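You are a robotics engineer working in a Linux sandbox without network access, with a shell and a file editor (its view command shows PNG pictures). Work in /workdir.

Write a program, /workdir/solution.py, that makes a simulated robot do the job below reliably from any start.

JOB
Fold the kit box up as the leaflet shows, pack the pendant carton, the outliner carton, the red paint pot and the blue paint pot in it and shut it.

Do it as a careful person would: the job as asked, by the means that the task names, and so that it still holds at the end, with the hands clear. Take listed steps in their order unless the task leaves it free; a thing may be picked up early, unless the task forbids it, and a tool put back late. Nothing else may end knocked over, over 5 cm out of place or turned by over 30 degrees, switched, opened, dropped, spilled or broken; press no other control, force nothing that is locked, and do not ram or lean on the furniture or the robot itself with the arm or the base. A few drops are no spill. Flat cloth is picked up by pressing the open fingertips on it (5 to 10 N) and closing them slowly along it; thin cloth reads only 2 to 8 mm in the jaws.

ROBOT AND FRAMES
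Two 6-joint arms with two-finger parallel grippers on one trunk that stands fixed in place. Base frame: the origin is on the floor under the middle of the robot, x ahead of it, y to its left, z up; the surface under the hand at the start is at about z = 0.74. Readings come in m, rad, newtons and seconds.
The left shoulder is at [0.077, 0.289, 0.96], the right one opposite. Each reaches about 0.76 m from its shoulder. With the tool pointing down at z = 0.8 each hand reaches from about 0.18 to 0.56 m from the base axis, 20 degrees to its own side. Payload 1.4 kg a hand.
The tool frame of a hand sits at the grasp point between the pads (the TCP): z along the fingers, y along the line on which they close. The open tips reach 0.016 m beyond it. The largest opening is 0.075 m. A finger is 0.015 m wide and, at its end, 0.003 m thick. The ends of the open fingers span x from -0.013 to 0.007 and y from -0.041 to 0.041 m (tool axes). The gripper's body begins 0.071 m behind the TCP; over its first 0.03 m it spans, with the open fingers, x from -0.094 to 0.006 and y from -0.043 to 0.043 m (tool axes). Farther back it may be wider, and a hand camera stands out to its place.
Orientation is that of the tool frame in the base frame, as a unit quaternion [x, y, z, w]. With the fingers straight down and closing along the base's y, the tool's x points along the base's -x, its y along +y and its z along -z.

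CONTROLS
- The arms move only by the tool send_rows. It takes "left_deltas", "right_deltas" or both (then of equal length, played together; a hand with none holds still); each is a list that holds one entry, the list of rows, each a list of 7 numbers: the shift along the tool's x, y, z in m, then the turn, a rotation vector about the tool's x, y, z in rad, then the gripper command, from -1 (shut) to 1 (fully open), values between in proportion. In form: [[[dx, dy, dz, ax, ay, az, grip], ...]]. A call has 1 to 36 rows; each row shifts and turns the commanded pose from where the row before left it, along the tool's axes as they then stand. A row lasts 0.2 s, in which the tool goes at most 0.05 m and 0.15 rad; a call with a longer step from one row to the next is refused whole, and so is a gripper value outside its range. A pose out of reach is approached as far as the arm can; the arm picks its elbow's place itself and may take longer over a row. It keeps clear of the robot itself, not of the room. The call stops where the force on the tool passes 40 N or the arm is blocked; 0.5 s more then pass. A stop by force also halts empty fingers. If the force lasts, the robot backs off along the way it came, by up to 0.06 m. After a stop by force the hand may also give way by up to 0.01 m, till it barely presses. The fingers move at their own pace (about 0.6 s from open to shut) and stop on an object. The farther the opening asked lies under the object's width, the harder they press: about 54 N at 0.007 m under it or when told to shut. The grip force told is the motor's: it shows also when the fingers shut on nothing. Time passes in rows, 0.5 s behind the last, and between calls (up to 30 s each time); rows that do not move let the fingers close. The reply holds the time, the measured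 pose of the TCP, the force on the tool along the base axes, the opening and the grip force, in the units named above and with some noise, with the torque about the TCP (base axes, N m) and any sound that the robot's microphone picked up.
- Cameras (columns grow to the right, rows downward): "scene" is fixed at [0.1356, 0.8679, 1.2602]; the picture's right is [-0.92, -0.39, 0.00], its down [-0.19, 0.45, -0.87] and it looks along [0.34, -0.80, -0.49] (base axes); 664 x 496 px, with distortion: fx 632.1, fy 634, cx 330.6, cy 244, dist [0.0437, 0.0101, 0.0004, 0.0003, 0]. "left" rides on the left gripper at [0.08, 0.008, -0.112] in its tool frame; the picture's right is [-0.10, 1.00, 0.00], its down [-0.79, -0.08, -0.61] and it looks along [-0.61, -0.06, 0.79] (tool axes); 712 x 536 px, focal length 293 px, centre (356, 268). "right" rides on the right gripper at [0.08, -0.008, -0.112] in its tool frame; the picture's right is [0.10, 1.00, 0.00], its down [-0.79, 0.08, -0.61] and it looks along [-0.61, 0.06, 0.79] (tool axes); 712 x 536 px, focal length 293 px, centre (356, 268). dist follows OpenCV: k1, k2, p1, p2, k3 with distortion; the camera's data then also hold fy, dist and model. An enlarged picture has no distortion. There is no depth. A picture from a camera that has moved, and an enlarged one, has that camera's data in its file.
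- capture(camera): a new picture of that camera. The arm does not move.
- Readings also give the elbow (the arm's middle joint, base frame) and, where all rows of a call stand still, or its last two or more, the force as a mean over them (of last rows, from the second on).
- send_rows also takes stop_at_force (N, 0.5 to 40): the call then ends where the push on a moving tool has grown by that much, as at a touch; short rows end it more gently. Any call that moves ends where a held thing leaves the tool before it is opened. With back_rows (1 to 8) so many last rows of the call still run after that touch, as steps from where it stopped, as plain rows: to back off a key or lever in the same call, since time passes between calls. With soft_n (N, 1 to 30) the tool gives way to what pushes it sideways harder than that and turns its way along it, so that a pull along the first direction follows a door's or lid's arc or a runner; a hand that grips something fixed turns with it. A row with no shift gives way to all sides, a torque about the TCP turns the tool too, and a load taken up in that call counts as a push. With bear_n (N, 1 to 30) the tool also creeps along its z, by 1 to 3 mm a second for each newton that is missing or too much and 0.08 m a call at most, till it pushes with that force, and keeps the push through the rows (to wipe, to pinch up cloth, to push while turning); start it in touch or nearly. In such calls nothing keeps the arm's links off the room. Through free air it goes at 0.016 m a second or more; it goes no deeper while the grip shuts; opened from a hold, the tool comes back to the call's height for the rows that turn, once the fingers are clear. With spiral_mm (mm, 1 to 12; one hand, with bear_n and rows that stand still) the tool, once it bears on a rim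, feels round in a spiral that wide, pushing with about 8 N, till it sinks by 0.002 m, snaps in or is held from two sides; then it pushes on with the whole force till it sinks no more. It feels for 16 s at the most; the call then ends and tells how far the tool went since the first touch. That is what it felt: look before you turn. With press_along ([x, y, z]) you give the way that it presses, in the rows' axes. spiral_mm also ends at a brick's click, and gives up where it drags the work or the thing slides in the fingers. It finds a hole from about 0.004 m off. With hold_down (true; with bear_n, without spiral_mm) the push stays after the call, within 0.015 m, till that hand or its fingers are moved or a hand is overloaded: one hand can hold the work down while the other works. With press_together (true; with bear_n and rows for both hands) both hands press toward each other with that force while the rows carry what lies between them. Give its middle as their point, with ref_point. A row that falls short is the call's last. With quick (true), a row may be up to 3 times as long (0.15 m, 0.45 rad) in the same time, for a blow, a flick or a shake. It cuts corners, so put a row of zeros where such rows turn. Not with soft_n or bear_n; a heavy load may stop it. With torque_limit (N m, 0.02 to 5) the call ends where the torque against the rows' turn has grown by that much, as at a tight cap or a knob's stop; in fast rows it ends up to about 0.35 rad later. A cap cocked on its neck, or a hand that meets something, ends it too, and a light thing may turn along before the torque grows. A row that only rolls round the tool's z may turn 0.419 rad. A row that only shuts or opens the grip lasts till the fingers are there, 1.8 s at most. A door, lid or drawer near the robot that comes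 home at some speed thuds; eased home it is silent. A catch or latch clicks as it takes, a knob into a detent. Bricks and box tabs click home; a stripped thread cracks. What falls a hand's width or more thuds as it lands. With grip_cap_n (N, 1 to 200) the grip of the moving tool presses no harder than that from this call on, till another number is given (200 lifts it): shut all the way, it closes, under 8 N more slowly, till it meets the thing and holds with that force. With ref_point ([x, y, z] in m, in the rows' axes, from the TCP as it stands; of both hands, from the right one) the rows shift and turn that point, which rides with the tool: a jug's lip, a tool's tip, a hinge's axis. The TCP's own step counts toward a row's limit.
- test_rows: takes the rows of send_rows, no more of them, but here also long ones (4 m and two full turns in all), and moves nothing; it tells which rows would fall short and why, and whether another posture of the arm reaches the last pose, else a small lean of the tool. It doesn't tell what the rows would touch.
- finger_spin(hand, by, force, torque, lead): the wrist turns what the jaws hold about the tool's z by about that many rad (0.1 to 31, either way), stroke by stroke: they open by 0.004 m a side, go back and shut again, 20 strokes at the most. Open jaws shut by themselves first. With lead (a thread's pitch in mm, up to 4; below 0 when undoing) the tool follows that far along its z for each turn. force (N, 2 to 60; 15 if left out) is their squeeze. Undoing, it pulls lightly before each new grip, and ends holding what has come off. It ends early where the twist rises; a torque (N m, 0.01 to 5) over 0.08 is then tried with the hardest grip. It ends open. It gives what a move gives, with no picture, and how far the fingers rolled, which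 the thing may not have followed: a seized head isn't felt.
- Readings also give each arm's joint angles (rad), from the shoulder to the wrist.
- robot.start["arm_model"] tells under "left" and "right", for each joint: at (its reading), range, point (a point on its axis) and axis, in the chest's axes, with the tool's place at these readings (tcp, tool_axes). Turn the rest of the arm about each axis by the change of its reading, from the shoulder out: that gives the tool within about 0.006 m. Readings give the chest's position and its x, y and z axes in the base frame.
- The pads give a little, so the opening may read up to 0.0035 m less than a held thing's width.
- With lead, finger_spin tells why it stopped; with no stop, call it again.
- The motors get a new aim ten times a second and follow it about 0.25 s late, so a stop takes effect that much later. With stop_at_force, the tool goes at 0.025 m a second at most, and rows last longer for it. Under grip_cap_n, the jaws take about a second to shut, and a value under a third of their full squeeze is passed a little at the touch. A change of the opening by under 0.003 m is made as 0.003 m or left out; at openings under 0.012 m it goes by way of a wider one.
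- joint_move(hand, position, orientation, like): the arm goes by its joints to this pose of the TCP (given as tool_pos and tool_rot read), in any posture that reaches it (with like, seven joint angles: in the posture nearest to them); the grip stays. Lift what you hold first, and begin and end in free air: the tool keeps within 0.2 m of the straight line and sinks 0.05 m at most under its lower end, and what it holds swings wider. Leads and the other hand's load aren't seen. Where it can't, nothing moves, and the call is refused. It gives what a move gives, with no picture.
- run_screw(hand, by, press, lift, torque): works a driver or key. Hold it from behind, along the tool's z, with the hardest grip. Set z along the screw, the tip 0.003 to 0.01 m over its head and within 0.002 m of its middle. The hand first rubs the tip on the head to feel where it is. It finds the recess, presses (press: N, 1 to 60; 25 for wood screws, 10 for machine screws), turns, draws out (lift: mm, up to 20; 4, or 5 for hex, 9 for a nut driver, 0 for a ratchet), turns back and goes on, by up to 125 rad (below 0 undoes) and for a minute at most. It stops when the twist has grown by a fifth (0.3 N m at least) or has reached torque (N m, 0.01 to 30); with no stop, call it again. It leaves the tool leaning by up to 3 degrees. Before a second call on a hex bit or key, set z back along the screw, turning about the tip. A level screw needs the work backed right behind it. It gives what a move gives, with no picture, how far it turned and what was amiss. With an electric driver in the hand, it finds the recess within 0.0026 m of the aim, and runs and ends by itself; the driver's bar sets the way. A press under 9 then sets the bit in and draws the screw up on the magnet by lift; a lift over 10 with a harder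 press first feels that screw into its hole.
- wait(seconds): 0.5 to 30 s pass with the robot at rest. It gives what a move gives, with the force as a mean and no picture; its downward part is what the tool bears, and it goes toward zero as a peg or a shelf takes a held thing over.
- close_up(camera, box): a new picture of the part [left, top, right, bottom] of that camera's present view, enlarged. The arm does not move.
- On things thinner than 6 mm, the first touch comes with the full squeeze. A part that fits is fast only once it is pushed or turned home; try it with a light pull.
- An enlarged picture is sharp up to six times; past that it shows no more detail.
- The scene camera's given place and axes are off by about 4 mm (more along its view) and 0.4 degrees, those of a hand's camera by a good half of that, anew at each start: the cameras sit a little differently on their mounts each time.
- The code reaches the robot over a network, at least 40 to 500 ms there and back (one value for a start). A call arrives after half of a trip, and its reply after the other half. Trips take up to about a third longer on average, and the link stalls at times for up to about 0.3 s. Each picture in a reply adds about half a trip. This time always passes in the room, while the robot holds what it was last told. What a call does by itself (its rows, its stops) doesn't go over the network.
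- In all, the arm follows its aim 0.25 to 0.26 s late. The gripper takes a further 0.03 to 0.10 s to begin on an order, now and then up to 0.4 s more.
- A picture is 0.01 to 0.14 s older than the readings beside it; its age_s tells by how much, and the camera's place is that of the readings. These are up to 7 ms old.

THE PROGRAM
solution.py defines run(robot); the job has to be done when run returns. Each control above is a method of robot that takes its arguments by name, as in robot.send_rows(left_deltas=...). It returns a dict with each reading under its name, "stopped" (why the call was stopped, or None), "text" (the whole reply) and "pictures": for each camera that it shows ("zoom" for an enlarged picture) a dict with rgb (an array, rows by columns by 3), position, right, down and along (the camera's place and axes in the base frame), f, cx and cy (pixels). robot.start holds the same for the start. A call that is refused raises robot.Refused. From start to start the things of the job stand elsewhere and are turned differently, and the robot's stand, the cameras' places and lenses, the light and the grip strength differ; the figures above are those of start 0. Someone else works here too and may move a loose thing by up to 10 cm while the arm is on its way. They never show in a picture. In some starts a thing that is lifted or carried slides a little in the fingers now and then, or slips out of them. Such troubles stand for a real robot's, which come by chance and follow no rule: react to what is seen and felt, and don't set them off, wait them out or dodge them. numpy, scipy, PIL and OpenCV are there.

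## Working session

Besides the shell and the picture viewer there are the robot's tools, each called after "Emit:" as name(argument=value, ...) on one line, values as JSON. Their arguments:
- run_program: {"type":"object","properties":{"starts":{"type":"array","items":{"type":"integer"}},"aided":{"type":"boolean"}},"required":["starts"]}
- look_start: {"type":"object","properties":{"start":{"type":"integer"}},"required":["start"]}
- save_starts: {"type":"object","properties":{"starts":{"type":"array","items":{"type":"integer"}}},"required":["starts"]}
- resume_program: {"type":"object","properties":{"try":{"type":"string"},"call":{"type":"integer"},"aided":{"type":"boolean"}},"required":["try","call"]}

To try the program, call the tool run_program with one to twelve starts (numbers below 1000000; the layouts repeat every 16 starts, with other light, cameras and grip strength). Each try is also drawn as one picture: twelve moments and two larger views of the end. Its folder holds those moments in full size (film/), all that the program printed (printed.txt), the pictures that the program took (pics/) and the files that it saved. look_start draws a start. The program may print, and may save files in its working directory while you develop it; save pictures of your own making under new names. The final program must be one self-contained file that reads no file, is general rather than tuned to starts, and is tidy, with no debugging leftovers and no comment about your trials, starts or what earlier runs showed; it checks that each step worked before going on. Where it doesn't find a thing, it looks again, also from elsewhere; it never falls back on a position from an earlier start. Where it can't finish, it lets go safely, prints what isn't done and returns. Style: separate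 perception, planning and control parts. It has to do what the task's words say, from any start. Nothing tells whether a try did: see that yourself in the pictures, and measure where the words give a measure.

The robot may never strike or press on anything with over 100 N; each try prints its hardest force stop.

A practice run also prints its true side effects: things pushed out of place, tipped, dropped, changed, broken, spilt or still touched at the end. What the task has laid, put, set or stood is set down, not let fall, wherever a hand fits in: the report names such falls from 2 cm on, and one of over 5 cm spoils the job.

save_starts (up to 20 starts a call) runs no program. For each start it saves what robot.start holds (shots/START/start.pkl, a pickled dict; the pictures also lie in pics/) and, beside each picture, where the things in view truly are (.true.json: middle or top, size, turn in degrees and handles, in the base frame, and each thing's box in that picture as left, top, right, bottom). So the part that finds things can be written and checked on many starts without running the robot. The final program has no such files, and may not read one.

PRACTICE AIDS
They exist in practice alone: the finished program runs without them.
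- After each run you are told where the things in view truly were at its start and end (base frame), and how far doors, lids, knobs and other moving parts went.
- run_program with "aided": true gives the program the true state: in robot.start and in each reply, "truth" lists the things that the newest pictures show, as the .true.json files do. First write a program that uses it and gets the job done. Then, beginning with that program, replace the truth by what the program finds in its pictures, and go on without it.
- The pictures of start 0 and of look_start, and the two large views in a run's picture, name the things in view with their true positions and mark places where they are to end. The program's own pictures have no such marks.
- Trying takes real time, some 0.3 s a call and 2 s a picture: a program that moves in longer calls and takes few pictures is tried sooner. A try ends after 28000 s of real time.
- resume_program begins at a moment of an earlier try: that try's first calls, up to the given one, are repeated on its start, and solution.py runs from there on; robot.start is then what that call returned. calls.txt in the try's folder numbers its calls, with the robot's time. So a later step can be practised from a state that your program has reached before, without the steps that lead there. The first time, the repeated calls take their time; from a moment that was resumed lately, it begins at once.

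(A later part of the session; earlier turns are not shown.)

```bash
cd /workdir; cat src/a_geometry.py src/b_models.py
```

```text
"""Fold a mailer box from its flat blank, pack four things in it and shut it.

Lengths are in millimetres, forces in newtons, joint angles in radians, all other angles in degrees.
The parts: geometry, models (box, arm), perception, planning, control, and the job itself.
"""
import itertools
from dataclasses import dataclass, field, replace

import cv2
import numpy as np
from scipy.spatial.transform import Rotation

# ======================================================================================
# Geometry
# ======================================================================================

X, Y, Z = np.eye(3)
DOWN = np.diag([-1.0, 1.0, -1.0])  # fingers down, closing along y


class Trouble(Exception):
    """A step of the job could not be done."""


def vec(*values):
    return np.array(values, float)


def unit(v):
    return v / np.linalg.norm(v, axis=-1, keepdims=True)


def sind(degrees):
    return np.sin(np.radians(degrees))


def cosd(degrees):
    return np.cos(np.radians(degrees))


def exp_rot(v):
    """Rotation matrices of rotation vectors, for any leading shape."""
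    v = np.asarray(v, float)
    return Rotation.from_rotvec(v.reshape(-1, 3)).as_matrix().reshape(v.shape + (3,))


def log_rot(R):
    return Rotation.from_matrix(R.reshape(-1, 3, 3)).as_rotvec().reshape(R.shape[:-1])


def turn(axis, degrees):
    return exp_rot(np.radians(np.asarray(degrees, float))[..., None] * axis)


def apply(R, v):
    return np.einsum("...ij,...j->...i", R, v)


def transposed(R):
    return np.swapaxes(R, -1, -2)


def tool_turn(yaw, lean_x=0.0, lean_y=0.0):
    """The tool pointing down, turned by yaw, its upper end leaning toward +x and +y."""
    return exp_rot(np.radians([-lean_y, lean_x, 0.0])) @ turn(Z, yaw) @ DOWN


def inside_polygon(polygon, points):
    a = np.asarray(polygon, float)
    b = np.roll(a, -1, 0)
    x, y = points[:, :1], points[:, 1:2]
    with np.errstate(divide="ignore", invalid="ignore"):
        crossing = (b[:, 0] - a[:, 0]) * (y - a[:, 1]) / (b[:, 1] - a[:, 1]) + a[:, 0]
    return (((a[:, 1] > y) != (b[:, 1] > y)) & (x < crossing)).sum(1) % 2 == 1


def block_distance(points, low, high):
    """Signed distance of points from an axis-aligned block."""
    out = np.maximum(low - points, points - high)
    return np.linalg.norm(np.maximum(out, 0), axis=-1) + np.minimum(out.max(-1), 0)


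# ======================================================================================
# Model of the box
# ======================================================================================
# Box frame: origin on the table under the middle of the base, y toward the lid, z up.

CARD = 3.0  # thickness


@dataclass
class Panel:
    parent: str
    pivot: tuple  # a point of its crease, in the flat blank
    axis: tuple  # direction of its crease
    outline: list


def mirrored(outline):
    return [(-x, y) for x, y in outline[::-1]]


def make_panels():
    def whole(half):
        return half + mirrored(half)

    panels = {
        "base": Panel("", (0, 0), (1, 0), whole([(76.5, -81.5), (76.5, 81.5)])),
        "front": Panel("base", (0, -81.5), (-1, 0), whole([(77.5, -134.5), (77.5, -81.5)])),
        "top": Panel("front", (0, -134.5), (-1, 0), whole([(73.5, -141.3), (73.5, -134.5)])),
        "inner": Panel("top", (0, -141.3), (-1, 0),
                       whole([(24, -191), (25.5, -194), (58, -194), (59.5, -191), (70.5, -191), (73.5, -141.3)])),
        "back": Panel("base", (0, 81.5), (1, 0), whole([(76.5, 81.5), (76.5, 134.5)])),
        "lid": Panel("back", (0, 134.5), (1, 0), whole([(72.3, 134.5), (72.3, 288)])),
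        "flap": Panel("lid", (0, 288), (1, 0), whole([(67, 288), (56, 331)])),
    }
    side = [(76.5, -78.2), (129.5, -78.2), (129.5, 78.2), (76.5, 78.2)]
    ear = [(79.7, 78.2), (127.7, 78.2), (127.7, 119), (118, 137), (79.7, 137)]
    wing = [(72, 138.5), (81, 140), (90, 146), (99, 156), (108, 170), (117, 189), (117, 262), (72, 279)]
    for sign, mark, placed in ((1, "+", list), (-1, "-", mirrored)):
        panels["side" + mark] = Panel("base", (76.5 * sign, 0), (0, -sign), placed(side))
        panels["back ear" + mark] = Panel("side" + mark, (0, 78.2), (1, 0), placed(ear))
        panels["front ear" + mark] = Panel("side" + mark, (0, -78.2), (-1, 0),
                                           placed([(x, -y) for x, y in ear[::-1]]))
        panels["wing" + mark] = Panel("lid", (72 * sign, 0), (0, -sign), placed(wing))
    return panels


PANELS = make_panels()


def family(name):
    """A panel and all that hang on it."""
    return [name] + [n for child, panel in PANELS.items() if panel.parent == name for n in family(child)]


def rest_angle(folded_to):
    """The angle that a crease springs back to."""
    return max(0.58 * folded_to - 6.0, 0.0)


@dataclass
class Box:
    R: np.ndarray
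    origin: np.ndarray
    angles: dict = field(default_factory=lambda: dict.fromkeys(PANELS, 0.0))

    def at(self, x, y, z):
        return self.origin + self.R @ vec(x, y, z)

    def local(self, points):
        return (points - self.origin) @ self.R

    def folded(self, angles):
        return replace(self, angles={**self.angles, **angles})

    def frames(self):
        """For each panel, the map (R, t) from the flat blank's mid-plane to the room."""
        frames = {"base": (self.R, self.at(0, 0, CARD / 2))}
        for name, panel in PANELS.items():
            if panel.parent:
                R, t = frames[panel.parent]
                fold, pivot = turn(vec(*panel.axis, 0), self.angles[name]), vec(*panel.pivot, 0)
                frames[name] = (R @ fold, R @ (pivot - fold @ pivot) + t)
        return frames

    def point(self, name, x, y, z=0.0):
        """Where a point of the flat blank is now."""
        R, t = self.frames()[name]
        return R @ vec(x, y, z) + t

    def crease(self, name):
        """A point of a panel's crease, its direction, the way out of the parent, the parent's normal."""
        panel = PANELS[name]
        R, t = self.frames()[panel.parent]
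        axis, normal = R @ vec(*panel.axis, 0), R[:, 2]
        return R @ vec(*panel.pivot, 0) + t, axis, np.cross(normal, axis), normal

    def distance(self, points, ignore=()):
        """Distance of points from the panels that are off the table."""
        nearest = np.full(points.shape[:-1], 999.0)
        for name, (R, t) in self.frames().items():
            outline = np.array(PANELS[name].outline, float)
            if name not in ignore and self.local(outline @ R[:, :2].T + t)[:, 2].max() > 2 * CARD:
                low, high = vec(*outline.min(0), -CARD / 2), vec(*outline.max(0), CARD / 2)
                nearest = np.minimum(nearest, block_distance((points - t) @ R, low, high))
        return nearest


# ======================================================================================
# Model of an arm
# ======================================================================================

HANDS = ("left", "right")
MOVING_JOINTS = [0, 1, 3, 4, 5, 6]  # the third of the seven readings never changes
STIFFNESS = vec(80, 80, 80, 10, 10, 10) * 1e3  # N mm / rad
DEAD_BAND = vec(0.006, 0.017, 0.016, 0.011, 0.012, 0.012)  # lag that the joints' friction causes
WRIST_GIVE = vec(0, 0, 0, 12, 12, 0) * 1e-6  # rad / N mm that the motors do not read
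MAX_OPENING = 75.0
TIP = vec(0, 0, 15.5)  # end of the shut fingers in the tool frame


def fingertip(side, opening, edge=0.0):
    """End of the pad of one finger (side +1 or -1) in the tool frame."""
    return TIP + vec(edge, side * opening / 2, 0)


def hand_spheres(opening):
    """Spheres (x, y, z, radius) in the tool frame that stand for the hand, the fingers' ends first."""
    spheres = []
    for height, thickness, back, count in ((1, 3, -6, 2), (12, 4.5, -17, 3), (25, 6, -30, 4), (42, 12, -50, 5),
                                           (58, 19, -70, 5), (70, 23, -85, 5)):
        radius = thickness / 2
        for x, side in itertools.product(np.linspace(6 - radius, back, count), (1, -1)):
            spheres.append((x, side * (opening / 2 + radius), TIP[2] - height, radius))
    spheres += [(x, y, -84, 20) for x in (-78, -44, -10) for y in (-26, 0, 26)]
    spheres += [(x, side * (opening / 2 + 10), -86, 16) for x in (-80, -8) for side in (1, -1)]
    spheres += [(-44, 0, z, 34) for z in (-115, -145, -178)] + [(-82, 0, -108, 20)]
    spheres += [(x, 0, -120, 12) for x in (10, 32, 54)] + [(86, 0, -114, 25)]
    return np.array(spheres)


FINGER_ENDS = 10  # so many of the first spheres may touch the work


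class Arm:
    """Kinematics in closed form, with this arm's own errors as far as they have been measured."""

    MOUNT, SHOULDER, UPPER, FOREARM, WRIST = vec(60, -300, 960), 20.0, 264.0, vec(-60, 245), 74.0
    TOOL = vec(44, 0, 166.3)
    ZERO_TURN = np.array([[1.0, 0, 0], [0, 0, 1], [0, -1, 0]])
    # joint offsets, tool offset, turn of the camera on its mount
    ERROR_SPREAD = np.r_[np.radians([1, 1, 1, 2.5, 2.5, 2.5]), 2, 2, 2, 0.005, 0.005, 0.005]

    def __init__(self, name, start):
        self.name = name
        self.mirror = vec(1, -1 if name == "left" else 1, 1)
        model = start["arm_model"][name]
        self.limits = np.array(model["range"])[MOVING_JOINTS].T
        self.limits[0, 2] = 0.45  # keeps the elbow bent
        self.start_joints = np.array(model["at"])[MOVING_JOINTS]
        self.errors = np.zeros(len(self.ERROR_SPREAD))
        p, R = self.pose(self.start_joints)
        picture = start["pictures"][name]
        self.lens = R.T @ (np.array(picture["position"]) * 1e3 - p)
        self.lens_turn = R.T @ camera_axes(picture)

    def chain(self, q):
        """Axes of the joints, a point on each, and the tool's pose, as the motors read them."""
        q = np.asarray(q, float)
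        R = exp_rot(q[..., :1] * Z)
        at = self.MOUNT + 0 * q[..., :3]
        axes, points = [R[..., 2]], [at]
        links = (self.SHOULDER * X, self.UPPER * Z, self.FOREARM[0] * X + self.FOREARM[1] * Z, self.WRIST * Z, 0 * X)
        for joint, (axis, link) in enumerate(zip((Y, Y, Y, X, Y), links), 1):
            at = at + R @ link
            axes.append(R @ axis)
            points.append(at)
            R = R @ exp_rot(q[..., joint, None] * axis)
        R = R @ self.ZERO_TURN
        m = self.mirror
        return (np.stack(axes, -2) * m * m[1], np.stack(points, -2) * m, (at + R @ self.TOOL) * m,
                R * np.outer(m, m))

    def pose(self, q):
        return self.chain(q)[2:]

    def joints(self, p, R):
        """Joint readings for a pose of the tool; nan where it is too far."""
        R = R * np.outer(self.mirror, self.mirror)
        wrist = p * self.mirror - R @ self.TOOL - self.MOUNT
        q1 = np.arctan2(wrist[..., 1], wrist[..., 0])
        Q = exp_rot(-q1[..., None] * Z) @ R @ self.ZERO_TURN.T
        q5 = np.arccos(np.clip(Q[..., 1, 1], -1, 1))
        q6 = np.arctan2(Q[..., 1, 0], -Q[..., 1, 2])
        pitch = np.arctan2(Q[..., 0, 1], Q[..., 2, 1]) % (2 * np.pi)
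        out = np.hypot(wrist[..., 0], wrist[..., 1]) - self.SHOULDER - self.WRIST * np.sin(pitch)
        up = wrist[..., 2] - self.WRIST * np.cos(pitch)
        forearm = np.linalg.norm(self.FOREARM)
        with np.errstate(invalid="ignore"):
            bend = np.arccos((out ** 2 + up ** 2 - self.UPPER ** 2 - forearm ** 2) / (2 * self.UPPER * forearm))
        q2 = np.arctan2(out, up) - np.arctan2(forearm * np.sin(bend), self.UPPER + forearm * np.cos(bend))
        q3 = bend - np.arctan2(*self.FOREARM)
        return np.stack([q1, q2, q3, pitch - q2 - q3, q5, q6], -1)

    def torques(self, q, force, point):
        """Joint torques with which a point of the tool exerts a force."""
        axes, points, p, R = self.chain(q)
        arms = (p + apply(R, point))[..., None, :] - points
        return (axes * np.cross(arms, np.asarray(force)[..., None, :])).sum(-1)

    def misreading(self, q, errors):
        return errors[:6] + WRIST_GIVE * self.torques(q, -9.0 * Z, vec(-44, 0, -100))

    def true_pose(self, q, errors=None):
        errors = self.errors if errors is None else errors
        p, R = self.pose(q + self.misreading(q, errors))
        return p + R @ errors[6:9], R

    def true_joints(self, p, R):
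        """Joint readings at which the tool truly has this pose."""
        true = self.joints(p - R @ self.errors[6:9], R)
        known = np.nan_to_num(true)
        return true - self.misreading(known - self.errors[:6], self.errors)

    def camera_pose(self, q, errors=None):
        errors = self.errors if errors is None else errors
        p, R = self.true_pose(q, errors)
        return p + R @ self.lens, R @ exp_rot(errors[9:12]) @ self.lens_turn

    def margin(self, q):
        """Distance from the nearest joint limit; negative beyond it."""
        return np.nan_to_num(np.minimum(q - self.limits[0], self.limits[1] - q), nan=-9.0).min(-1)

    def spheres(self, q, opening):
        """Middles and radii of the spheres that stand for hand and arm."""
        axes, points, p, R = self.chain(np.nan_to_num(q) + self.errors[:6])
        hand = hand_spheres(opening)
        middles = [p[..., None, :] + hand[:, :3] @ transposed(R)]
        elbow, wrist = points[..., 2:3, :], points[..., 3:4, :]
        middles.append(points[..., 4:5, :] - 62 * self.mirror[1] * axes[..., 4:5, :])
        middles.append(wrist + (elbow - wrist) * np.linspace(0, 1, 5)[:, None])
        return np.concatenate(middles, -2), np.r_[hand[:, 3], 42, 42, 40, 40, 40, 44]


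def camera_axes(picture):
    return Rotation.from_matrix(np.array([picture["right"], picture["down"], picture["along"]]).T).as_matrix()
```

```bash
cd /workdir; cat src/d_planning.py
```

```text
# ======================================================================================
# Planning
# ======================================================================================

BEAM_FRONT, BEAM_TOP, SIDE_LIMIT = 168.0, 858.0, 480.0  # the robot's own body and the room's sides


@dataclass
class Goal:
    """Where a point of the tool is to go. What is None stays as it is."""
    p: np.ndarray = None
    R: np.ndarray = None
    tip: np.ndarray = None
    grip: float = None
    force: np.ndarray = field(default_factory=lambda: np.zeros(3))
    speed: float = 25.0  # mm a row


@dataclass
class Room:
    """What is known of the things around the robot."""
    box: Box = None
    items: dict = field(default_factory=dict)
    leaflet: np.ndarray = None  # spheres
    table_z: float = 740.0

    def clearance(self, middles, radii, ignore=(), others=None, working=True):
        """Least gap between spheres and the room. While working, the fingers' ends may touch."""
        first = FINGER_ENDS if working else 0
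        middles, radii = middles[..., first:, :], radii[first:]
        gap = np.minimum(middles[..., 2] - self.table_z, SIDE_LIMIT - np.abs(middles[..., 1]))
        gap = np.minimum(gap, np.maximum(middles[..., 0] - BEAM_FRONT, middles[..., 2] - BEAM_TOP) + 10)
        if self.box is not None:
            gap = np.minimum(gap, self.box.distance(middles, ignore))
        for name, item in self.items.items():
            if name not in ignore:
                gap = np.minimum(gap, item.distance(middles))
        for spheres in (others, self.leaflet):
            if spheres is not None:
                gap = np.minimum(gap, sphere_distance(middles, spheres))
        return (gap - radii).min(-1)


def sphere_distance(points, spheres):
    flat = points.reshape(-1, 3).astype(np.float32) - 500
    middles = spheres[:, :3].astype(np.float32) - 500
    nearest = np.empty(len(flat))
    for i in range(0, len(flat), 4000):
        part = flat[i:i + 4000]
        squared = (part ** 2).sum(1)[:, None] + (middles ** 2).sum(1) - 2 * part @ middles.T
        nearest[i:i + 4000] = (np.sqrt(np.maximum(squared, 0)) - spheres[:, 3]).min(1)
    return nearest.reshape(points.shape[:-1])


def ease(arm, room, p, R, tip, opening, force=None, **around):
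    """How freely an arm takes poses: 1 with room to spare, below 0 where it cannot."""
    q = arm.true_joints(p - apply(R, tip), R)
    margin = arm.margin(q)
    reached = margin > 0
    score = np.minimum(margin / 0.2, 1.0)
    if reached.any():
        middles, radii = arm.spheres(q[reached], opening)
        gap = room.clearance(middles, radii, **around)
        if force is not None:
            pressing = q[reached] + arm.torques(q[reached], force, np.broadcast_to(tip, q.shape[:-1] + (3,))[reached]) / STIFFNESS
            middles = arm.spheres(pressing, opening)[0]
            beam = np.maximum(middles[..., 0] - BEAM_FRONT, middles[..., 2] - BEAM_TOP) - radii
            gap = np.minimum(gap, np.minimum(beam.min(-1) + 10, arm.margin(pressing) * 100))
        score[reached] = np.minimum(score[reached], gap / 12.0)
    return score


def plan_route(arm, room, start, end, opening, **around):
    """Joint angles through which the arm gets from start to end in free air."""
    def gaps(a, b, count):
        q = a[..., None, :] + (b - a)[..., None, :] * np.linspace(0, 1, count)[:, None]
        return room.clearance(*arm.spheres(q, opening), working=False, **around)

    ends = gaps(start, end, 2)
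    wanted = np.minimum(30.0, np.minimum(ends[0] - 2 + np.arange(24) * 4.0, ends[1] - 2 + np.arange(24)[::-1] * 4.0))
    if (gaps(start, end, 24) >= wanted).all():
        return [end]
    random = np.random.default_rng(0)
    vias = start + (end - start) * random.uniform(0, 1, (150, 1))
    vias += random.normal(0, 1, (150, 6)) * vec(0.3, 0.3, 0.3, 0.3, 0.3, 0.4) * random.uniform(0.3, 1.5, (150, 1))
    vias = vias[arm.margin(vias) > 0.1]
    along = np.concatenate([gaps(start + 0 * vias, vias, 12), gaps(vias, end + 0 * vias, 12)], 1)
    length = np.linalg.norm(vias - start, axis=1) + np.linalg.norm(vias - end, axis=1)
    shortfall = np.maximum(wanted - along, 0).max(1)
    return [vias[np.argmin(shortfall + 3 * length)], end]


# --- Folding a panel that lies on the table, with one hand -----------------------------

PRESS = 20.0  # holds the blank on the table


@dataclass
class Lever:
    """One finger stands on the parent panel; the other takes the panel's edge, and the hand rolls."""
    hand: str
    crease: np.ndarray  # point on the upper face of the crease
    axis: np.ndarray
    out: np.ndarray
    side: int  # the finger that stands
    lean: float  # along the crease
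    most: float = 0.0  # largest roll

    def turn(self, roll):
        y = -self.side * self.out
        upright = np.stack([np.cross(y, -Z), y, -Z], 1)
        return turn(self.axis, roll) @ turn(self.out, self.lean) @ upright

    def tip(self, opening):
        return fingertip(self.side, opening, -6.0 * np.sign(round(self.turn(0)[2, 0], 2)))

    def foot(self, inset):
        return self.crease - inset * self.out


def plan_lever(arms, room, name, places, inset, rolls, others):
    """The best way to lever a panel up; places are offsets along its crease."""
    pivot, axis, out, _ = room.box.crease(name)
    axis, out = unit(axis * (1, 1, 0)), unit(out * (1, 1, 0))
    along = room.box.R[:, :2] @ np.abs(PANELS[name].axis)
    best, best_score = None, -np.inf
    for hand, arm in arms.items():
        levers = [Lever(hand, pivot + CARD / 2 * Z + place * along, axis, out, side, lean)
                  for place, side, lean in itertools.product(places, (1, -1), (-30, -20, -10, 0, 10, 20, 30))]
        feet = np.array([lever.foot(inset) for lever in levers])

        def score(roll, opening, height=0.0):
            return ease(arm, room, feet + height * Z, np.array([lever.turn(roll) for lever in levers]),
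                        np.array([lever.tip(opening) for lever in levers]), opening,
                        None if height else -PRESS * Z, ignore=family(name), others=others[hand])

        flat = np.minimum(score(-4, MAX_OPENING), score(-4, MAX_OPENING, 45))
        for roll, worth in rolls.items():
            total = np.minimum(flat, np.minimum(score(roll, 62), score(roll, 20)))
            total = np.where(total > 0.3, total + worth - 0.004 * np.abs([lever.lean for lever in levers]), total - 9)
            if total.max() > best_score:
                best, best_score = replace(levers[total.argmax()], most=roll), total.max()
    return best, best_score


# --- Folding with two hands: one holds the blank down, the other pushes ------------------

HOLD = 26.0
STANDOFF = 45.0


@dataclass
class Push:
    hand: str
    path: list  # goals; their forces are the expected ones
    holder: Goal
    score: float


def rate_paths(arm, room, paths, **around):
    """For paths of equal length, the ease of the hardest pose of each."""
    score = np.ones(len(paths))
    for goals in zip(*paths):
        alive = np.flatnonzero(score > 0)
        if len(alive):
            p, R, tip = (np.array([getattr(goals[i], key) for i in alive]) for key in ("p", "R", "tip"))
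            score[alive] = np.minimum(score[alive], ease(arm, room, p, R, tip, goals[0].grip, **around))
    return score


def swept_spheres(arm, path):
    return np.concatenate([np.column_stack(arm.spheres(arm.true_joints(goal.p - goal.R @ goal.tip, goal.R), goal.grip))
                           for goal in path])


def downward_turns(yaw_step=30, leans=(-35, -18, 0, 18, 35)):
    """Orientations of a tool that points down, and how far each leans."""
    grid = [(yaw, x, y) for yaw in range(-150, 151, yaw_step) for x in leans for y in leans if np.hypot(x, y) < 40]
    return np.array([tool_turn(*each) for each in grid]), np.array([np.hypot(x, y) for _, x, y in grid])


def lowest_tip(R):
    """The corner of the shut fingers that meets a level surface."""
    return TIP - 6.0 * np.clip(R[..., 2, :1] / 0.05, -1, 1) * X


def plan_push(arms, room, paths, costs, places, ignore):
    """Chooses the pushing hand, one of the paths, and where and how the other hand holds."""
    turns, leans = downward_turns()
    feet, R = np.repeat(places, len(turns), 0), np.tile(turns, (len(places), 1, 1))
    hold_costs = 0.004 * np.tile(leans, len(places)) + 0.02 * np.repeat(np.arange(len(places)), len(turns))
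    best = Push("", [], Goal(), -np.inf)
    for hand, other in (HANDS, HANDS[::-1]):
        pushing = rate_paths(arms[hand], room, paths, ignore=ignore)
        if pushing.max() < 0.2:
            continue
        holding = np.minimum(ease(arms[other], room, feet, R, lowest_tip(R), 0, -HOLD * Z),
                             ease(arms[other], room, feet + STANDOFF * Z, R, lowest_tip(R), 0))
        holds = np.argsort(hold_costs - holding)[:min(250, (holding > 0.2).sum())]
        middles, radii = arms[other].spheres(arms[other].true_joints(feet - apply(R, lowest_tip(R)), R)[holds], 0)
        for i in np.argsort(costs - pushing)[:8] if len(holds) else ():
            gap = (sphere_distance(middles, swept_spheres(arms[hand], paths[i])) - radii).min(-1)
            total = np.minimum(np.minimum(holding[holds], pushing[i]), (gap - 5) / 25) - hold_costs[holds] - costs[i]
            if total.max() > best.score:
                j = holds[total.argmax()]
                best = Push(hand, paths[i], Goal(feet[j], R[j], lowest_tip(R[j])), total.max())
    return best


def finger_paths(points, forces, outward, wanted_lean):
    """A path of the shut fingers in each orientation that does not lead with their slanted back."""
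    turns, leans = downward_turns(15, (-30, -20, -10, 0, 10, 20, 30))
    pushes = unit(np.array([force * (1, 1, 0) for force in forces if force[:2].any()]))
    leading = (turns[:, :, 0] @ pushes.T).min(1)
    outward_lean = np.degrees(np.arcsin(-turns[:, :, 2] @ outward))
    costs = 0.004 * leans - 0.5 * np.minimum(leading, 0) + 0.012 * np.maximum(wanted_lean - outward_lean, 0)
    chosen = (leading > -0.6) & (outward_lean > -12)
    return [[Goal(p, R, TIP, 0.0, force) for p, force in zip(points, forces)] for R in turns[chosen]], costs[chosen]


def plan_ear(arms, room, name):
    """A fingertip lifts the side by its ear, then sweeps round the ear's crease."""
    box, side, end = room.box, 1 if name[-1] == "+" else -1, 1 if name.startswith("back") else -1
    slope = box.angles["side" + name[-1]]
    edge, low = 76.5 + 53 * cosd(slope), max(53 * sind(slope) - 40, 6)
    radius, height = 36.0, 20.0
    points = [(edge + 22, 118, 85), (edge + 22, 118, low), (edge + 6, 118, low), (84, 118, height)]
    forces = [(0, 0, 0), (0, 0, 0), (0, 0, 0), (-0.7, 0, 0.5)]
    for angle in (25, 50, 75, 100, 120, 135):
        points.append((80 - (radius + 3) * sind(angle) + 5 * cosd(angle), 78 + radius * cosd(angle) + 5 * sind(angle), height))
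        forces.append((-cosd(angle), -sind(angle), 0))
    points += [(36, 78, height), (30, 92, 45), (30, 92, 100)]
    forces += [(0, 0, 0)] * 3
    points, forces = (np.array(each) * (side, end, 1) @ box.R.T for each in (points, forces))
    paths, costs = finger_paths(box.origin + points, forces, side * box.R[:, 0], 0)
    places = [box.at(x, end * y, CARD) for y in (-40, -70, -108) for x in (0, -side * 35, side * 35)]
    return plan_push(arms, room, paths, costs, np.array(places), [name])


def plan_fold(arms, room, name, depth, place, last, places):
    """A fingertip takes the raised edge of a panel whose parent lies on the table, and pushes it over."""
    pivot, _, out, _ = room.box.crease(name)
    pivot = pivot + place * room.box.R[:, :2] @ np.abs(PANELS[name].axis)
    first = room.box.angles[name]

    def tip(angle):
        under = np.clip((100 - angle) / 30, 0, 1)  # the edge rests on the finger's shaft, later the tip on the face
        radius = depth - 13 * (1 - under)
        return (pivot + (radius * cosd(angle) + 4 * sind(angle)) * out
                + max(radius * sind(angle) - 2 * cosd(angle) * (1 - under) - 14 * under, 2) * Z)

    start = tip(first) + 16 * out - min(6, (tip(first) - pivot)[2] - 2) * Z
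    points, forces = [start * (1, 1, 0) + (pivot[2] + depth + 35) * Z, start], [np.zeros(3)] * 2
    for angle in np.linspace(first, last, int((last - first) / 17) + 2)[1:]:
        points.append(tip(angle))
        forces.append(min(4.0, 1 + (angle - first) / 15) * (cosd(angle) * Z - sind(angle) * out))
    back = rest_angle(last) + 10
    points += [tip((last + back) / 2), tip(back) + 8 * out, tip(back) + 12 * out + 55 * Z]
    forces += [np.zeros(3)] * 3
    paths, costs = finger_paths(points, forces, out, min(60 - first, 30))
    return plan_push(arms, room, paths, costs, np.array([room.box.at(x, y, CARD) for x, y in places]), family(name))


def across_turn(box, side, lean_x, lean_y):
    """The tool pointing down with its finger on the given side toward the box's +y."""
    return box.R @ tool_turn(90 - 90 * side, lean_x, lean_y)


def plan_front(arms, room):
    """One finger raises the front wall and rolls the inner wall over; the other then backs the wall."""
    box = room.box
    # way into the box from the front crease, height, lean, opening, force (inward, upward)
    way = [(-100, 60, -30, 0, 0, 0), (-92, 12, -30, 0, 0, 0), (-76, 2, -30, 0, 0, -0.5), (-63, 2, -30, 0, 2, 0),
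           (-59, 12, -30, 0, 3, 3), (-55, 23, -30, 0, 3, 3), (-49, 34, -30, 0, 3, 2), (-40, 44, -30, 0, 2, 1),
           (-30, 52, -30, 0, 2, 1), (-65, 35, -30, 0, 0, 0), (-85, 66, -25, 30, 0, 0),
           (-55, 72, -22, 55, 0.5, 0), (-32, 79, -22, 55, 1.5, 0), (-10, 82, -22, 55, 2, 0), (8, 80, -22, 55, 2.5, -1),
           (24, 73, -22, 55, 2.5, -2), (35, 61, -22, 52, 2, -4), (36, 48, -14, 43, 0.5, -5), (35, 33, -5, 41, 0, -4),
           (33, 20, 0, 39, 0, -2), (33, 10, 0, 39, 0, -1)]
    variants = list(itertools.product((1, -1), (-20, -10, 0, 10, 20)))
    paths = [[Goal(box.at(0, u - 81.5, z), across_turn(box, side, lean, roll), fingertip(side, opening), opening,
                   box.R @ vec(0, inward, upward)) for u, z, roll, opening, inward, upward in way]
             for side, lean in variants]
    places = [box.at(x, y, CARD) for y in (65, 108, 160) for x in (0, -35, 35)]
    return plan_push(arms, room, paths, np.array([0.006 * abs(lean) for _, lean in variants]), np.array(places),
                     family("front") + ["front ear+", "front ear-"])
```

```bash
cd /workdir; cat src/e_control.py; cat /tmp/fr.py /tmp/t1.py
```

```text
# ======================================================================================
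# Control
# ======================================================================================

class Hand:
    """Moves one arm. The joints are soft, so friction and the wanted force are added to the commands."""

    def __init__(self, robot, name):
        self.robot, self.name, self.arm = robot, name, Arm(name, robot.start)
        self.read(robot.start)
        self.aim = self.command = self.q = self.arm.start_joints
        self.heading, self.trim, self.force = np.zeros(6), np.zeros(6), np.zeros(3)
        self.tip, self.grip = TIP, self.opening

    def read(self, reply):
        self.q = np.array(reply[self.name + "_joint angles"])[MOVING_JOINTS]
        self.opening = reply[self.name + "_opening"] * 1e3
        self.squeeze = reply[self.name + "_gripper_force"]

    def where(self, tip=None):
        """Measured place of a point of the tool."""
        q = self.q - WRIST_GIVE * self.arm.torques(self.q, self.force, self.tip)
        p, R = self.arm.true_pose(q)
        return p + R @ (self.tip if tip is None else tip)

    def aimed(self):
        p, R = self.arm.true_pose(self.aim)
        return p + R @ self.tip, R

    def pushing(self):
        """The force that the tip exerts, from how far the joints lag."""
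        torque = STIFFNESS * (self.command - self.q - DEAD_BAND * self.heading)
        levers = np.stack([self.arm.torques(self.q, axis, self.tip) for axis in (X, Y, Z)], 1)
        weight = 1 / (STIFFNESS * DEAD_BAND)
        return np.linalg.lstsq(levers * weight[:, None], torque * weight, rcond=None)[0]

    def correct(self, most):
        """Adds to the next commands what the joints fall short by, up to a pushing force of most."""
        wanted = self.aim + WRIST_GIVE * self.arm.torques(self.aim, self.force, self.tip)
        self.trim = self.trim + 0.6 * (wanted - self.q)
        self.trim *= most / max(np.linalg.norm(self.pushing()), most)

    def spheres(self):
        return np.column_stack(self.arm.spheres(self.q, self.opening))

    def move(self, *goals, grip_cap=None):
        """Goes straight from goal to goal. False if the robot stopped on the way."""
        (p, R), tip, grip, force, rows = self.aimed(), self.tip, self.grip, self.force, []
        for goal in goals:
            end_tip = tip if goal.tip is None else goal.tip
            end_R = R if goal.R is None else goal.R
            end_p = p + R @ (end_tip - tip) if goal.p is None else goal.p
            grip = grip if goal.grip is None else goal.grip
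            swing = log_rot(R.T @ end_R)
            shift = np.linalg.norm(end_p - end_R @ end_tip - p + R @ tip)
            count = max(shift / goal.speed, np.linalg.norm(swing) / min(0.11, goal.speed / 100),
                        np.linalg.norm(goal.force - force) / 4, 1)
            share = np.linspace(0, 1, int(np.ceil(count - 1e-3)) + 1)[1:, None]
            turns, tips = R @ exp_rot(share * swing), tip + share * (end_tip - tip)
            aims = self.arm.true_joints(p + share * (end_p - p) - apply(turns, tips), turns)
            rows += zip(aims, tips, force + share * (goal.force - force), [grip] * len(aims))
            p, R, tip, force = end_p, end_R, end_tip, goal.force
        return self.play(rows, grip_cap)

    def swing(self, route, grip):
        """Goes by the joints through free air."""
        rows, q, self.trim = [], self.aim, np.zeros(6)
        for end in route:
            for share in np.linspace(0, 1, int(np.abs(end - q).max() / 0.08) + 2)[1:]:
                rows.append((q + share * (end - q), self.tip, np.zeros(3), grip))
            q = end
        return self.play(rows)

    def play(self, rows, grip_cap=None):
        states, aim, command, heading = [], self.aim, self.command, self.heading
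        for next_aim, tip, force, grip in rows + rows[-1:]:
            if self.arm.margin(next_aim) < 0:
                raise Trouble(f"the {self.name} hand cannot reach where it has to go")
            heading = np.clip(heading + (next_aim - aim) / 0.002, -1, 1)
            torque = self.arm.torques(next_aim, force, tip)
            target = next_aim + self.trim + 0.9 * DEAD_BAND * heading + torque * (1 / STIFFNESS + WRIST_GIVE)
            target = np.clip(target, self.arm.limits[0] + 0.01, self.arm.limits[1] - 0.01)
            p, R = self.arm.pose(np.array([command, target]))
            parts = int(max(np.linalg.norm(p[1] - p[0]) / 46, np.linalg.norm(log_rot(R[0].T @ R[1])) / 0.14)) + 1
            states += [(command + (target - command) * (k + 1) / parts, next_aim, heading, tip, force, grip)
                       for k in range(parts)]
            aim, command = next_aim, target
        return all(self.send(states[i:i + 36], grip_cap) for i in range(0, len(states), 36))

    def send(self, states, grip_cap):
        p, R = self.arm.pose(np.array([self.command] + [state[0] for state in states]))
        grips = np.clip([2 * state[-1] / MAX_OPENING - 1 for state in states], -1, 1)
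        back = transposed(R[:-1])
        rows = np.column_stack([apply(back, np.diff(p, axis=0)) / 1e3, log_rot(back @ R[1:]), grips])
        options = {} if grip_cap is None else {"grip_cap_n": grip_cap}
        reply = self.robot.send_rows(**{self.name + "_deltas": [rows.tolist()]}, **options)
        self.read(reply)
        self.command, self.aim, self.heading, self.tip, self.force, self.grip = states[-1]
        SPY.log.append((self.name, self.command, self.q, self.heading, self.force, self.aim, self.trim))  # DEV
        short = [text for key, text in reply.items() if "out of reach" in key]
        if reply["stopped"] or short:
            note("STOP", reply["stopped"], short)
        if reply["stopped"]:
            self.command = self.aim = self.q
            self.heading, self.trim, self.force = np.zeros(6), np.zeros(6), np.zeros(3)
        elif short:
            row = int(short[0].split()[1].strip(",")) - 1
            self.command, self.aim, self.heading, self.tip, self.force, self.grip = states[row]
        return not (reply["stopped"] or short)

    def settle(self, p):
        """Corrects the aim till the tip is over p."""
        for _ in range(3):
            miss = (p - self.where()) * (1, 1, 0)
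            if np.linalg.norm(miss) < 1.5:
                break
            self.move(Goal(self.aimed()[0] + 0.8 * miss))

    def touch_down(self, p, force):
        """Sets the tip on the surface at p and presses. Returns where it stands."""
        self.move(Goal(p + 9 * Z))
        self.settle(p)
        over = self.aimed()[0]
        self.move(Goal(vec(*over[:2], p[2] - 6), speed=4))
        foot = self.where()
        self.move(Goal(foot, force=-force * Z))
        return foot


class Rig:
    """Both hands, and what they know of the room."""

    PARK = [vec(x, y, 930) for x in (230, 280) for y in (400, 340, 280)]

    def __init__(self, robot):
        self.robot, self.room = robot, Room()
        self.hands = {name: Hand(robot, name) for name in HANDS}
        self.arms = {name: hand.arm for name, hand in self.hands.items()}

    def other(self, hand):
        return self.hands[HANDS[hand.name == "left"]]

    def parking(self, hand):
        """Joint angles at which a hand is out of the way."""
        p = np.array(self.PARK) * (1, 1, 1) * hand.arm.mirror * (1, -1, 1)
        R = np.array([DOWN] * len(p))
        score = ease(hand.arm, self.room, p, R, TIP, 0, working=False)
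        return hand.arm.true_joints(p - R @ TIP, R)[np.argmax(score - 0.01 * np.arange(len(p)))]

    def parked_spheres(self):
        """For each hand, where the other one is when it is parked."""
        return {name: np.column_stack(self.other(hand).arm.spheres(self.parking(self.other(hand)), 0))
                for name, hand in self.hands.items()}

    def swing(self, hand, q, grip):
        if np.abs(q - hand.aim).max() > 0.01 or grip != hand.grip:
            route = plan_route(hand.arm, self.room, hand.aim, q, max(grip, hand.opening),
                               others=self.other(hand).spheres())
            if not hand.swing(route, grip):
                raise Trouble(f"the {hand.name} arm was stopped on its way")

    def park(self, hand):
        self.swing(hand, self.parking(hand), 0)

    def travel(self, hand, p, R, tip=TIP, grip=0.0):
        hand.tip = tip
        self.swing(hand, hand.arm.true_joints(p - R @ tip, R), grip)

    def make_way(self, hand, path):
        """Parks the other hand unless it is well clear of a path."""
        other = self.other(hand).spheres()
        if (sphere_distance(other[:, :3], swept_spheres(hand.arm, path)) - other[:, 3]).min() < 40:
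            self.park(self.other(hand))


class Levering:
    """Folds a panel with one hand that stays anchored on the parent panel."""

    LEVEL = -3.2  # roll at which one finger stands on the card and the other on the table
    SQUEEZE, LEAD = 16.0, 9.0

    def __init__(self, rig, lever):
        self.rig, self.lever, self.hand = rig, lever, rig.hands[lever.hand]
        self.foot, self.roll = None, self.LEVEL

    def land(self, inset, roll):
        lever, self.roll = self.lever, roll
        self.rig.park(self.rig.other(self.hand))
        foot = lever.foot(inset)
        self.rig.travel(self.hand, foot + 45 * Z, lever.turn(roll), lever.tip(MAX_OPENING), MAX_OPENING)
        self.foot = self.hand.touch_down(foot, PRESS)

    def goal(self, roll, opening, grip=None, press=PRESS):
        self.roll = roll
        return Goal(self.foot, self.lever.turn(roll), self.lever.tip(opening), opening if grip is None else grip,
                    -press * Z, speed=8)

    def step(self, roll, narrowest):
        """Rolls while the jaws press on. True while they hold the panel."""
        hand = self.hand
        grip = max(hand.opening - self.LEAD, narrowest)
        expected = max(hand.opening - (1.0 if hand.squeeze > 5 else 5.0), narrowest)
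        hand.move(self.goal(roll, expected, grip), grip_cap=self.SQUEEZE)
        watch(self, "step")
        return hand.squeeze > 1.5

    def bite(self, narrowest):
        while self.hand.opening > narrowest + 3:
            before = self.hand.opening
            if self.step(self.roll, narrowest) and before - self.hand.opening < self.LEAD - 3:
                return True
        return False

    def stroke(self, most, narrowest):
        """One lift by the edge. True if the panel is still held at its end."""
        if not self.bite(narrowest + 18):
            return False
        for roll in np.linspace(self.roll, most, int((most - self.roll) / 13) + 2)[1:]:
            if not self.step(roll, narrowest):
                return False
        self.bite(narrowest)
        return self.hand.squeeze > 1.5

    def release(self, roll):
        """Lets the panel spring back and opens round it."""
        start, openings = self.roll, np.linspace(self.hand.opening, MAX_OPENING, 6)[1:]
        self.hand.move(*[self.goal(start + (roll - start) * share, opening)
                         for share, opening in zip((0, 0.1, 0.3, 0.6, 1), openings)])
        watch(self, "release")

    def leave(self):
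        self.hand.move(self.goal(self.roll, MAX_OPENING, press=0), Goal(self.foot + 50 * Z, speed=12))


class Pushing:
    """One hand holds the blank down while the other follows a path against the card's spring."""

    MOST = 11.0

    def __init__(self, rig, plan):
        self.rig, self.plan = rig, plan
        self.hand = rig.hands[plan.hand]
        self.holder = rig.other(self.hand)
        self.foot = None

    def begin(self):
        hold, first = self.plan.holder, self.plan.path[0]
        over = replace(hold, p=hold.p + STANDOFF * Z, grip=0.0)
        self.rig.make_way(self.holder, [over, replace(over, p=hold.p)])
        self.rig.travel(self.holder, over.p, over.R, over.tip)
        self.holder.touch_down(hold.p, HOLD)
        self.foot = self.holder.where()
        self.rig.travel(self.hand, first.p, first.R, first.tip, first.grip)

    def slid(self):
        """How far the blank has moved, taking the holding finger along."""
        return (self.holder.where() - self.foot) * (1, 1, 0)

    def follow(self, goals):
        for goal in goals:
            pressing = goal.force.any()
            if pressing:
                self.hand.correct(self.MOST)
            else:
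                self.hand.trim = self.hand.trim * 0.3
            if not self.hand.move(replace(goal, p=goal.p + self.slid(), speed=8 if pressing else 15)):
                raise Trouble(f"the {self.hand.name} hand was stopped")
            watch_push(self, goal)

    def end(self):
        foot = self.holder.where()
        self.holder.move(Goal(foot + 3 * Z), Goal(foot + 85 * Z, speed=15))


import sys;sys.path.insert(0,'/workdir')
from sim import *
G=load();globals().update({k:v for k,v in G.items() if k[0]!='_' and k not in('load','run')})
def roll(way,pinch=-3,du=0,dz=0,press=0):
    def fn(rig):
        G['WATCH']=['front','top','inner','front ear+','side+'];B=rig.room.box;S=G['SPY'].r
        path=[Goal(B.at(0,u+du-81.5,z+dz),across_turn(B,1,0,l),fingertip(1,w),w,B.R@vec(0,a,b)) for u,z,l,w,a,b in way]
        R=B.R@tool_turn(-30);pu=Pushing(rig,Push('right',path,Goal(B.at(0,108,3),R,TIP),1));h=pu.hand
        S.place(rig,'left',rig.arms['left'].true_joints(B.at(0,108,48)-R@TIP,R));g=path[0];S.place(rig,'right',h.arm.true_joints(g.p-g.R@g.tip,g.R),g.grip)
        pu.begin();pu.follow(path[1:]);g=path[-1]
        for w in(28,18,0):
            goal=Goal(B.at(0,pinch+du-81.5,max(10+dz,6))+pu.slid(),g.R,fingertip(-1,max(w,10)),w)
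            h.trim*=.5;h.move(goal,grip_cap=200 if w==0 else 25);G['watch_push'](pu,goal)
        a=dict(zip(S.names,S.ang));return '%s w%.0f gap%.0f f%.0f t%.0f i%.0f e%.0f s%.0f'%('OK ' if S.latched else 'no ',h.opening,S.gap(),a['front'],a['top'],a['inner'],a['front ear+'],a['side+'])
    return fn
from fr import *
way=[(-85,66,-25,30,0,0),(-55, 72, -22, 55, 0.5, 0), (-32, 79, -22, 55, 1.5, 0), (-10, 82, -22, 55, 2, 0), (8, 80, -22, 55, 2.5, -1),(24, 73, -22, 55, 2.5, -2), (35, 61, -22, 52, 2, -4), (36, 48, -14, 43, 0.5, -5), (35, 33, -5, 41, 0, -4),(33, 20, 0, 39, 0, -2)]
for mu in(.2,.5):
    sim,out=trial(G,roll(way),state={**TRAY,'inner':(96,51),'front':(69,32)},mu=mu);print(out)
sim.draw(sim.film[3:11],view=(10,15),at=(0,-70,45),scale=1.6)
```

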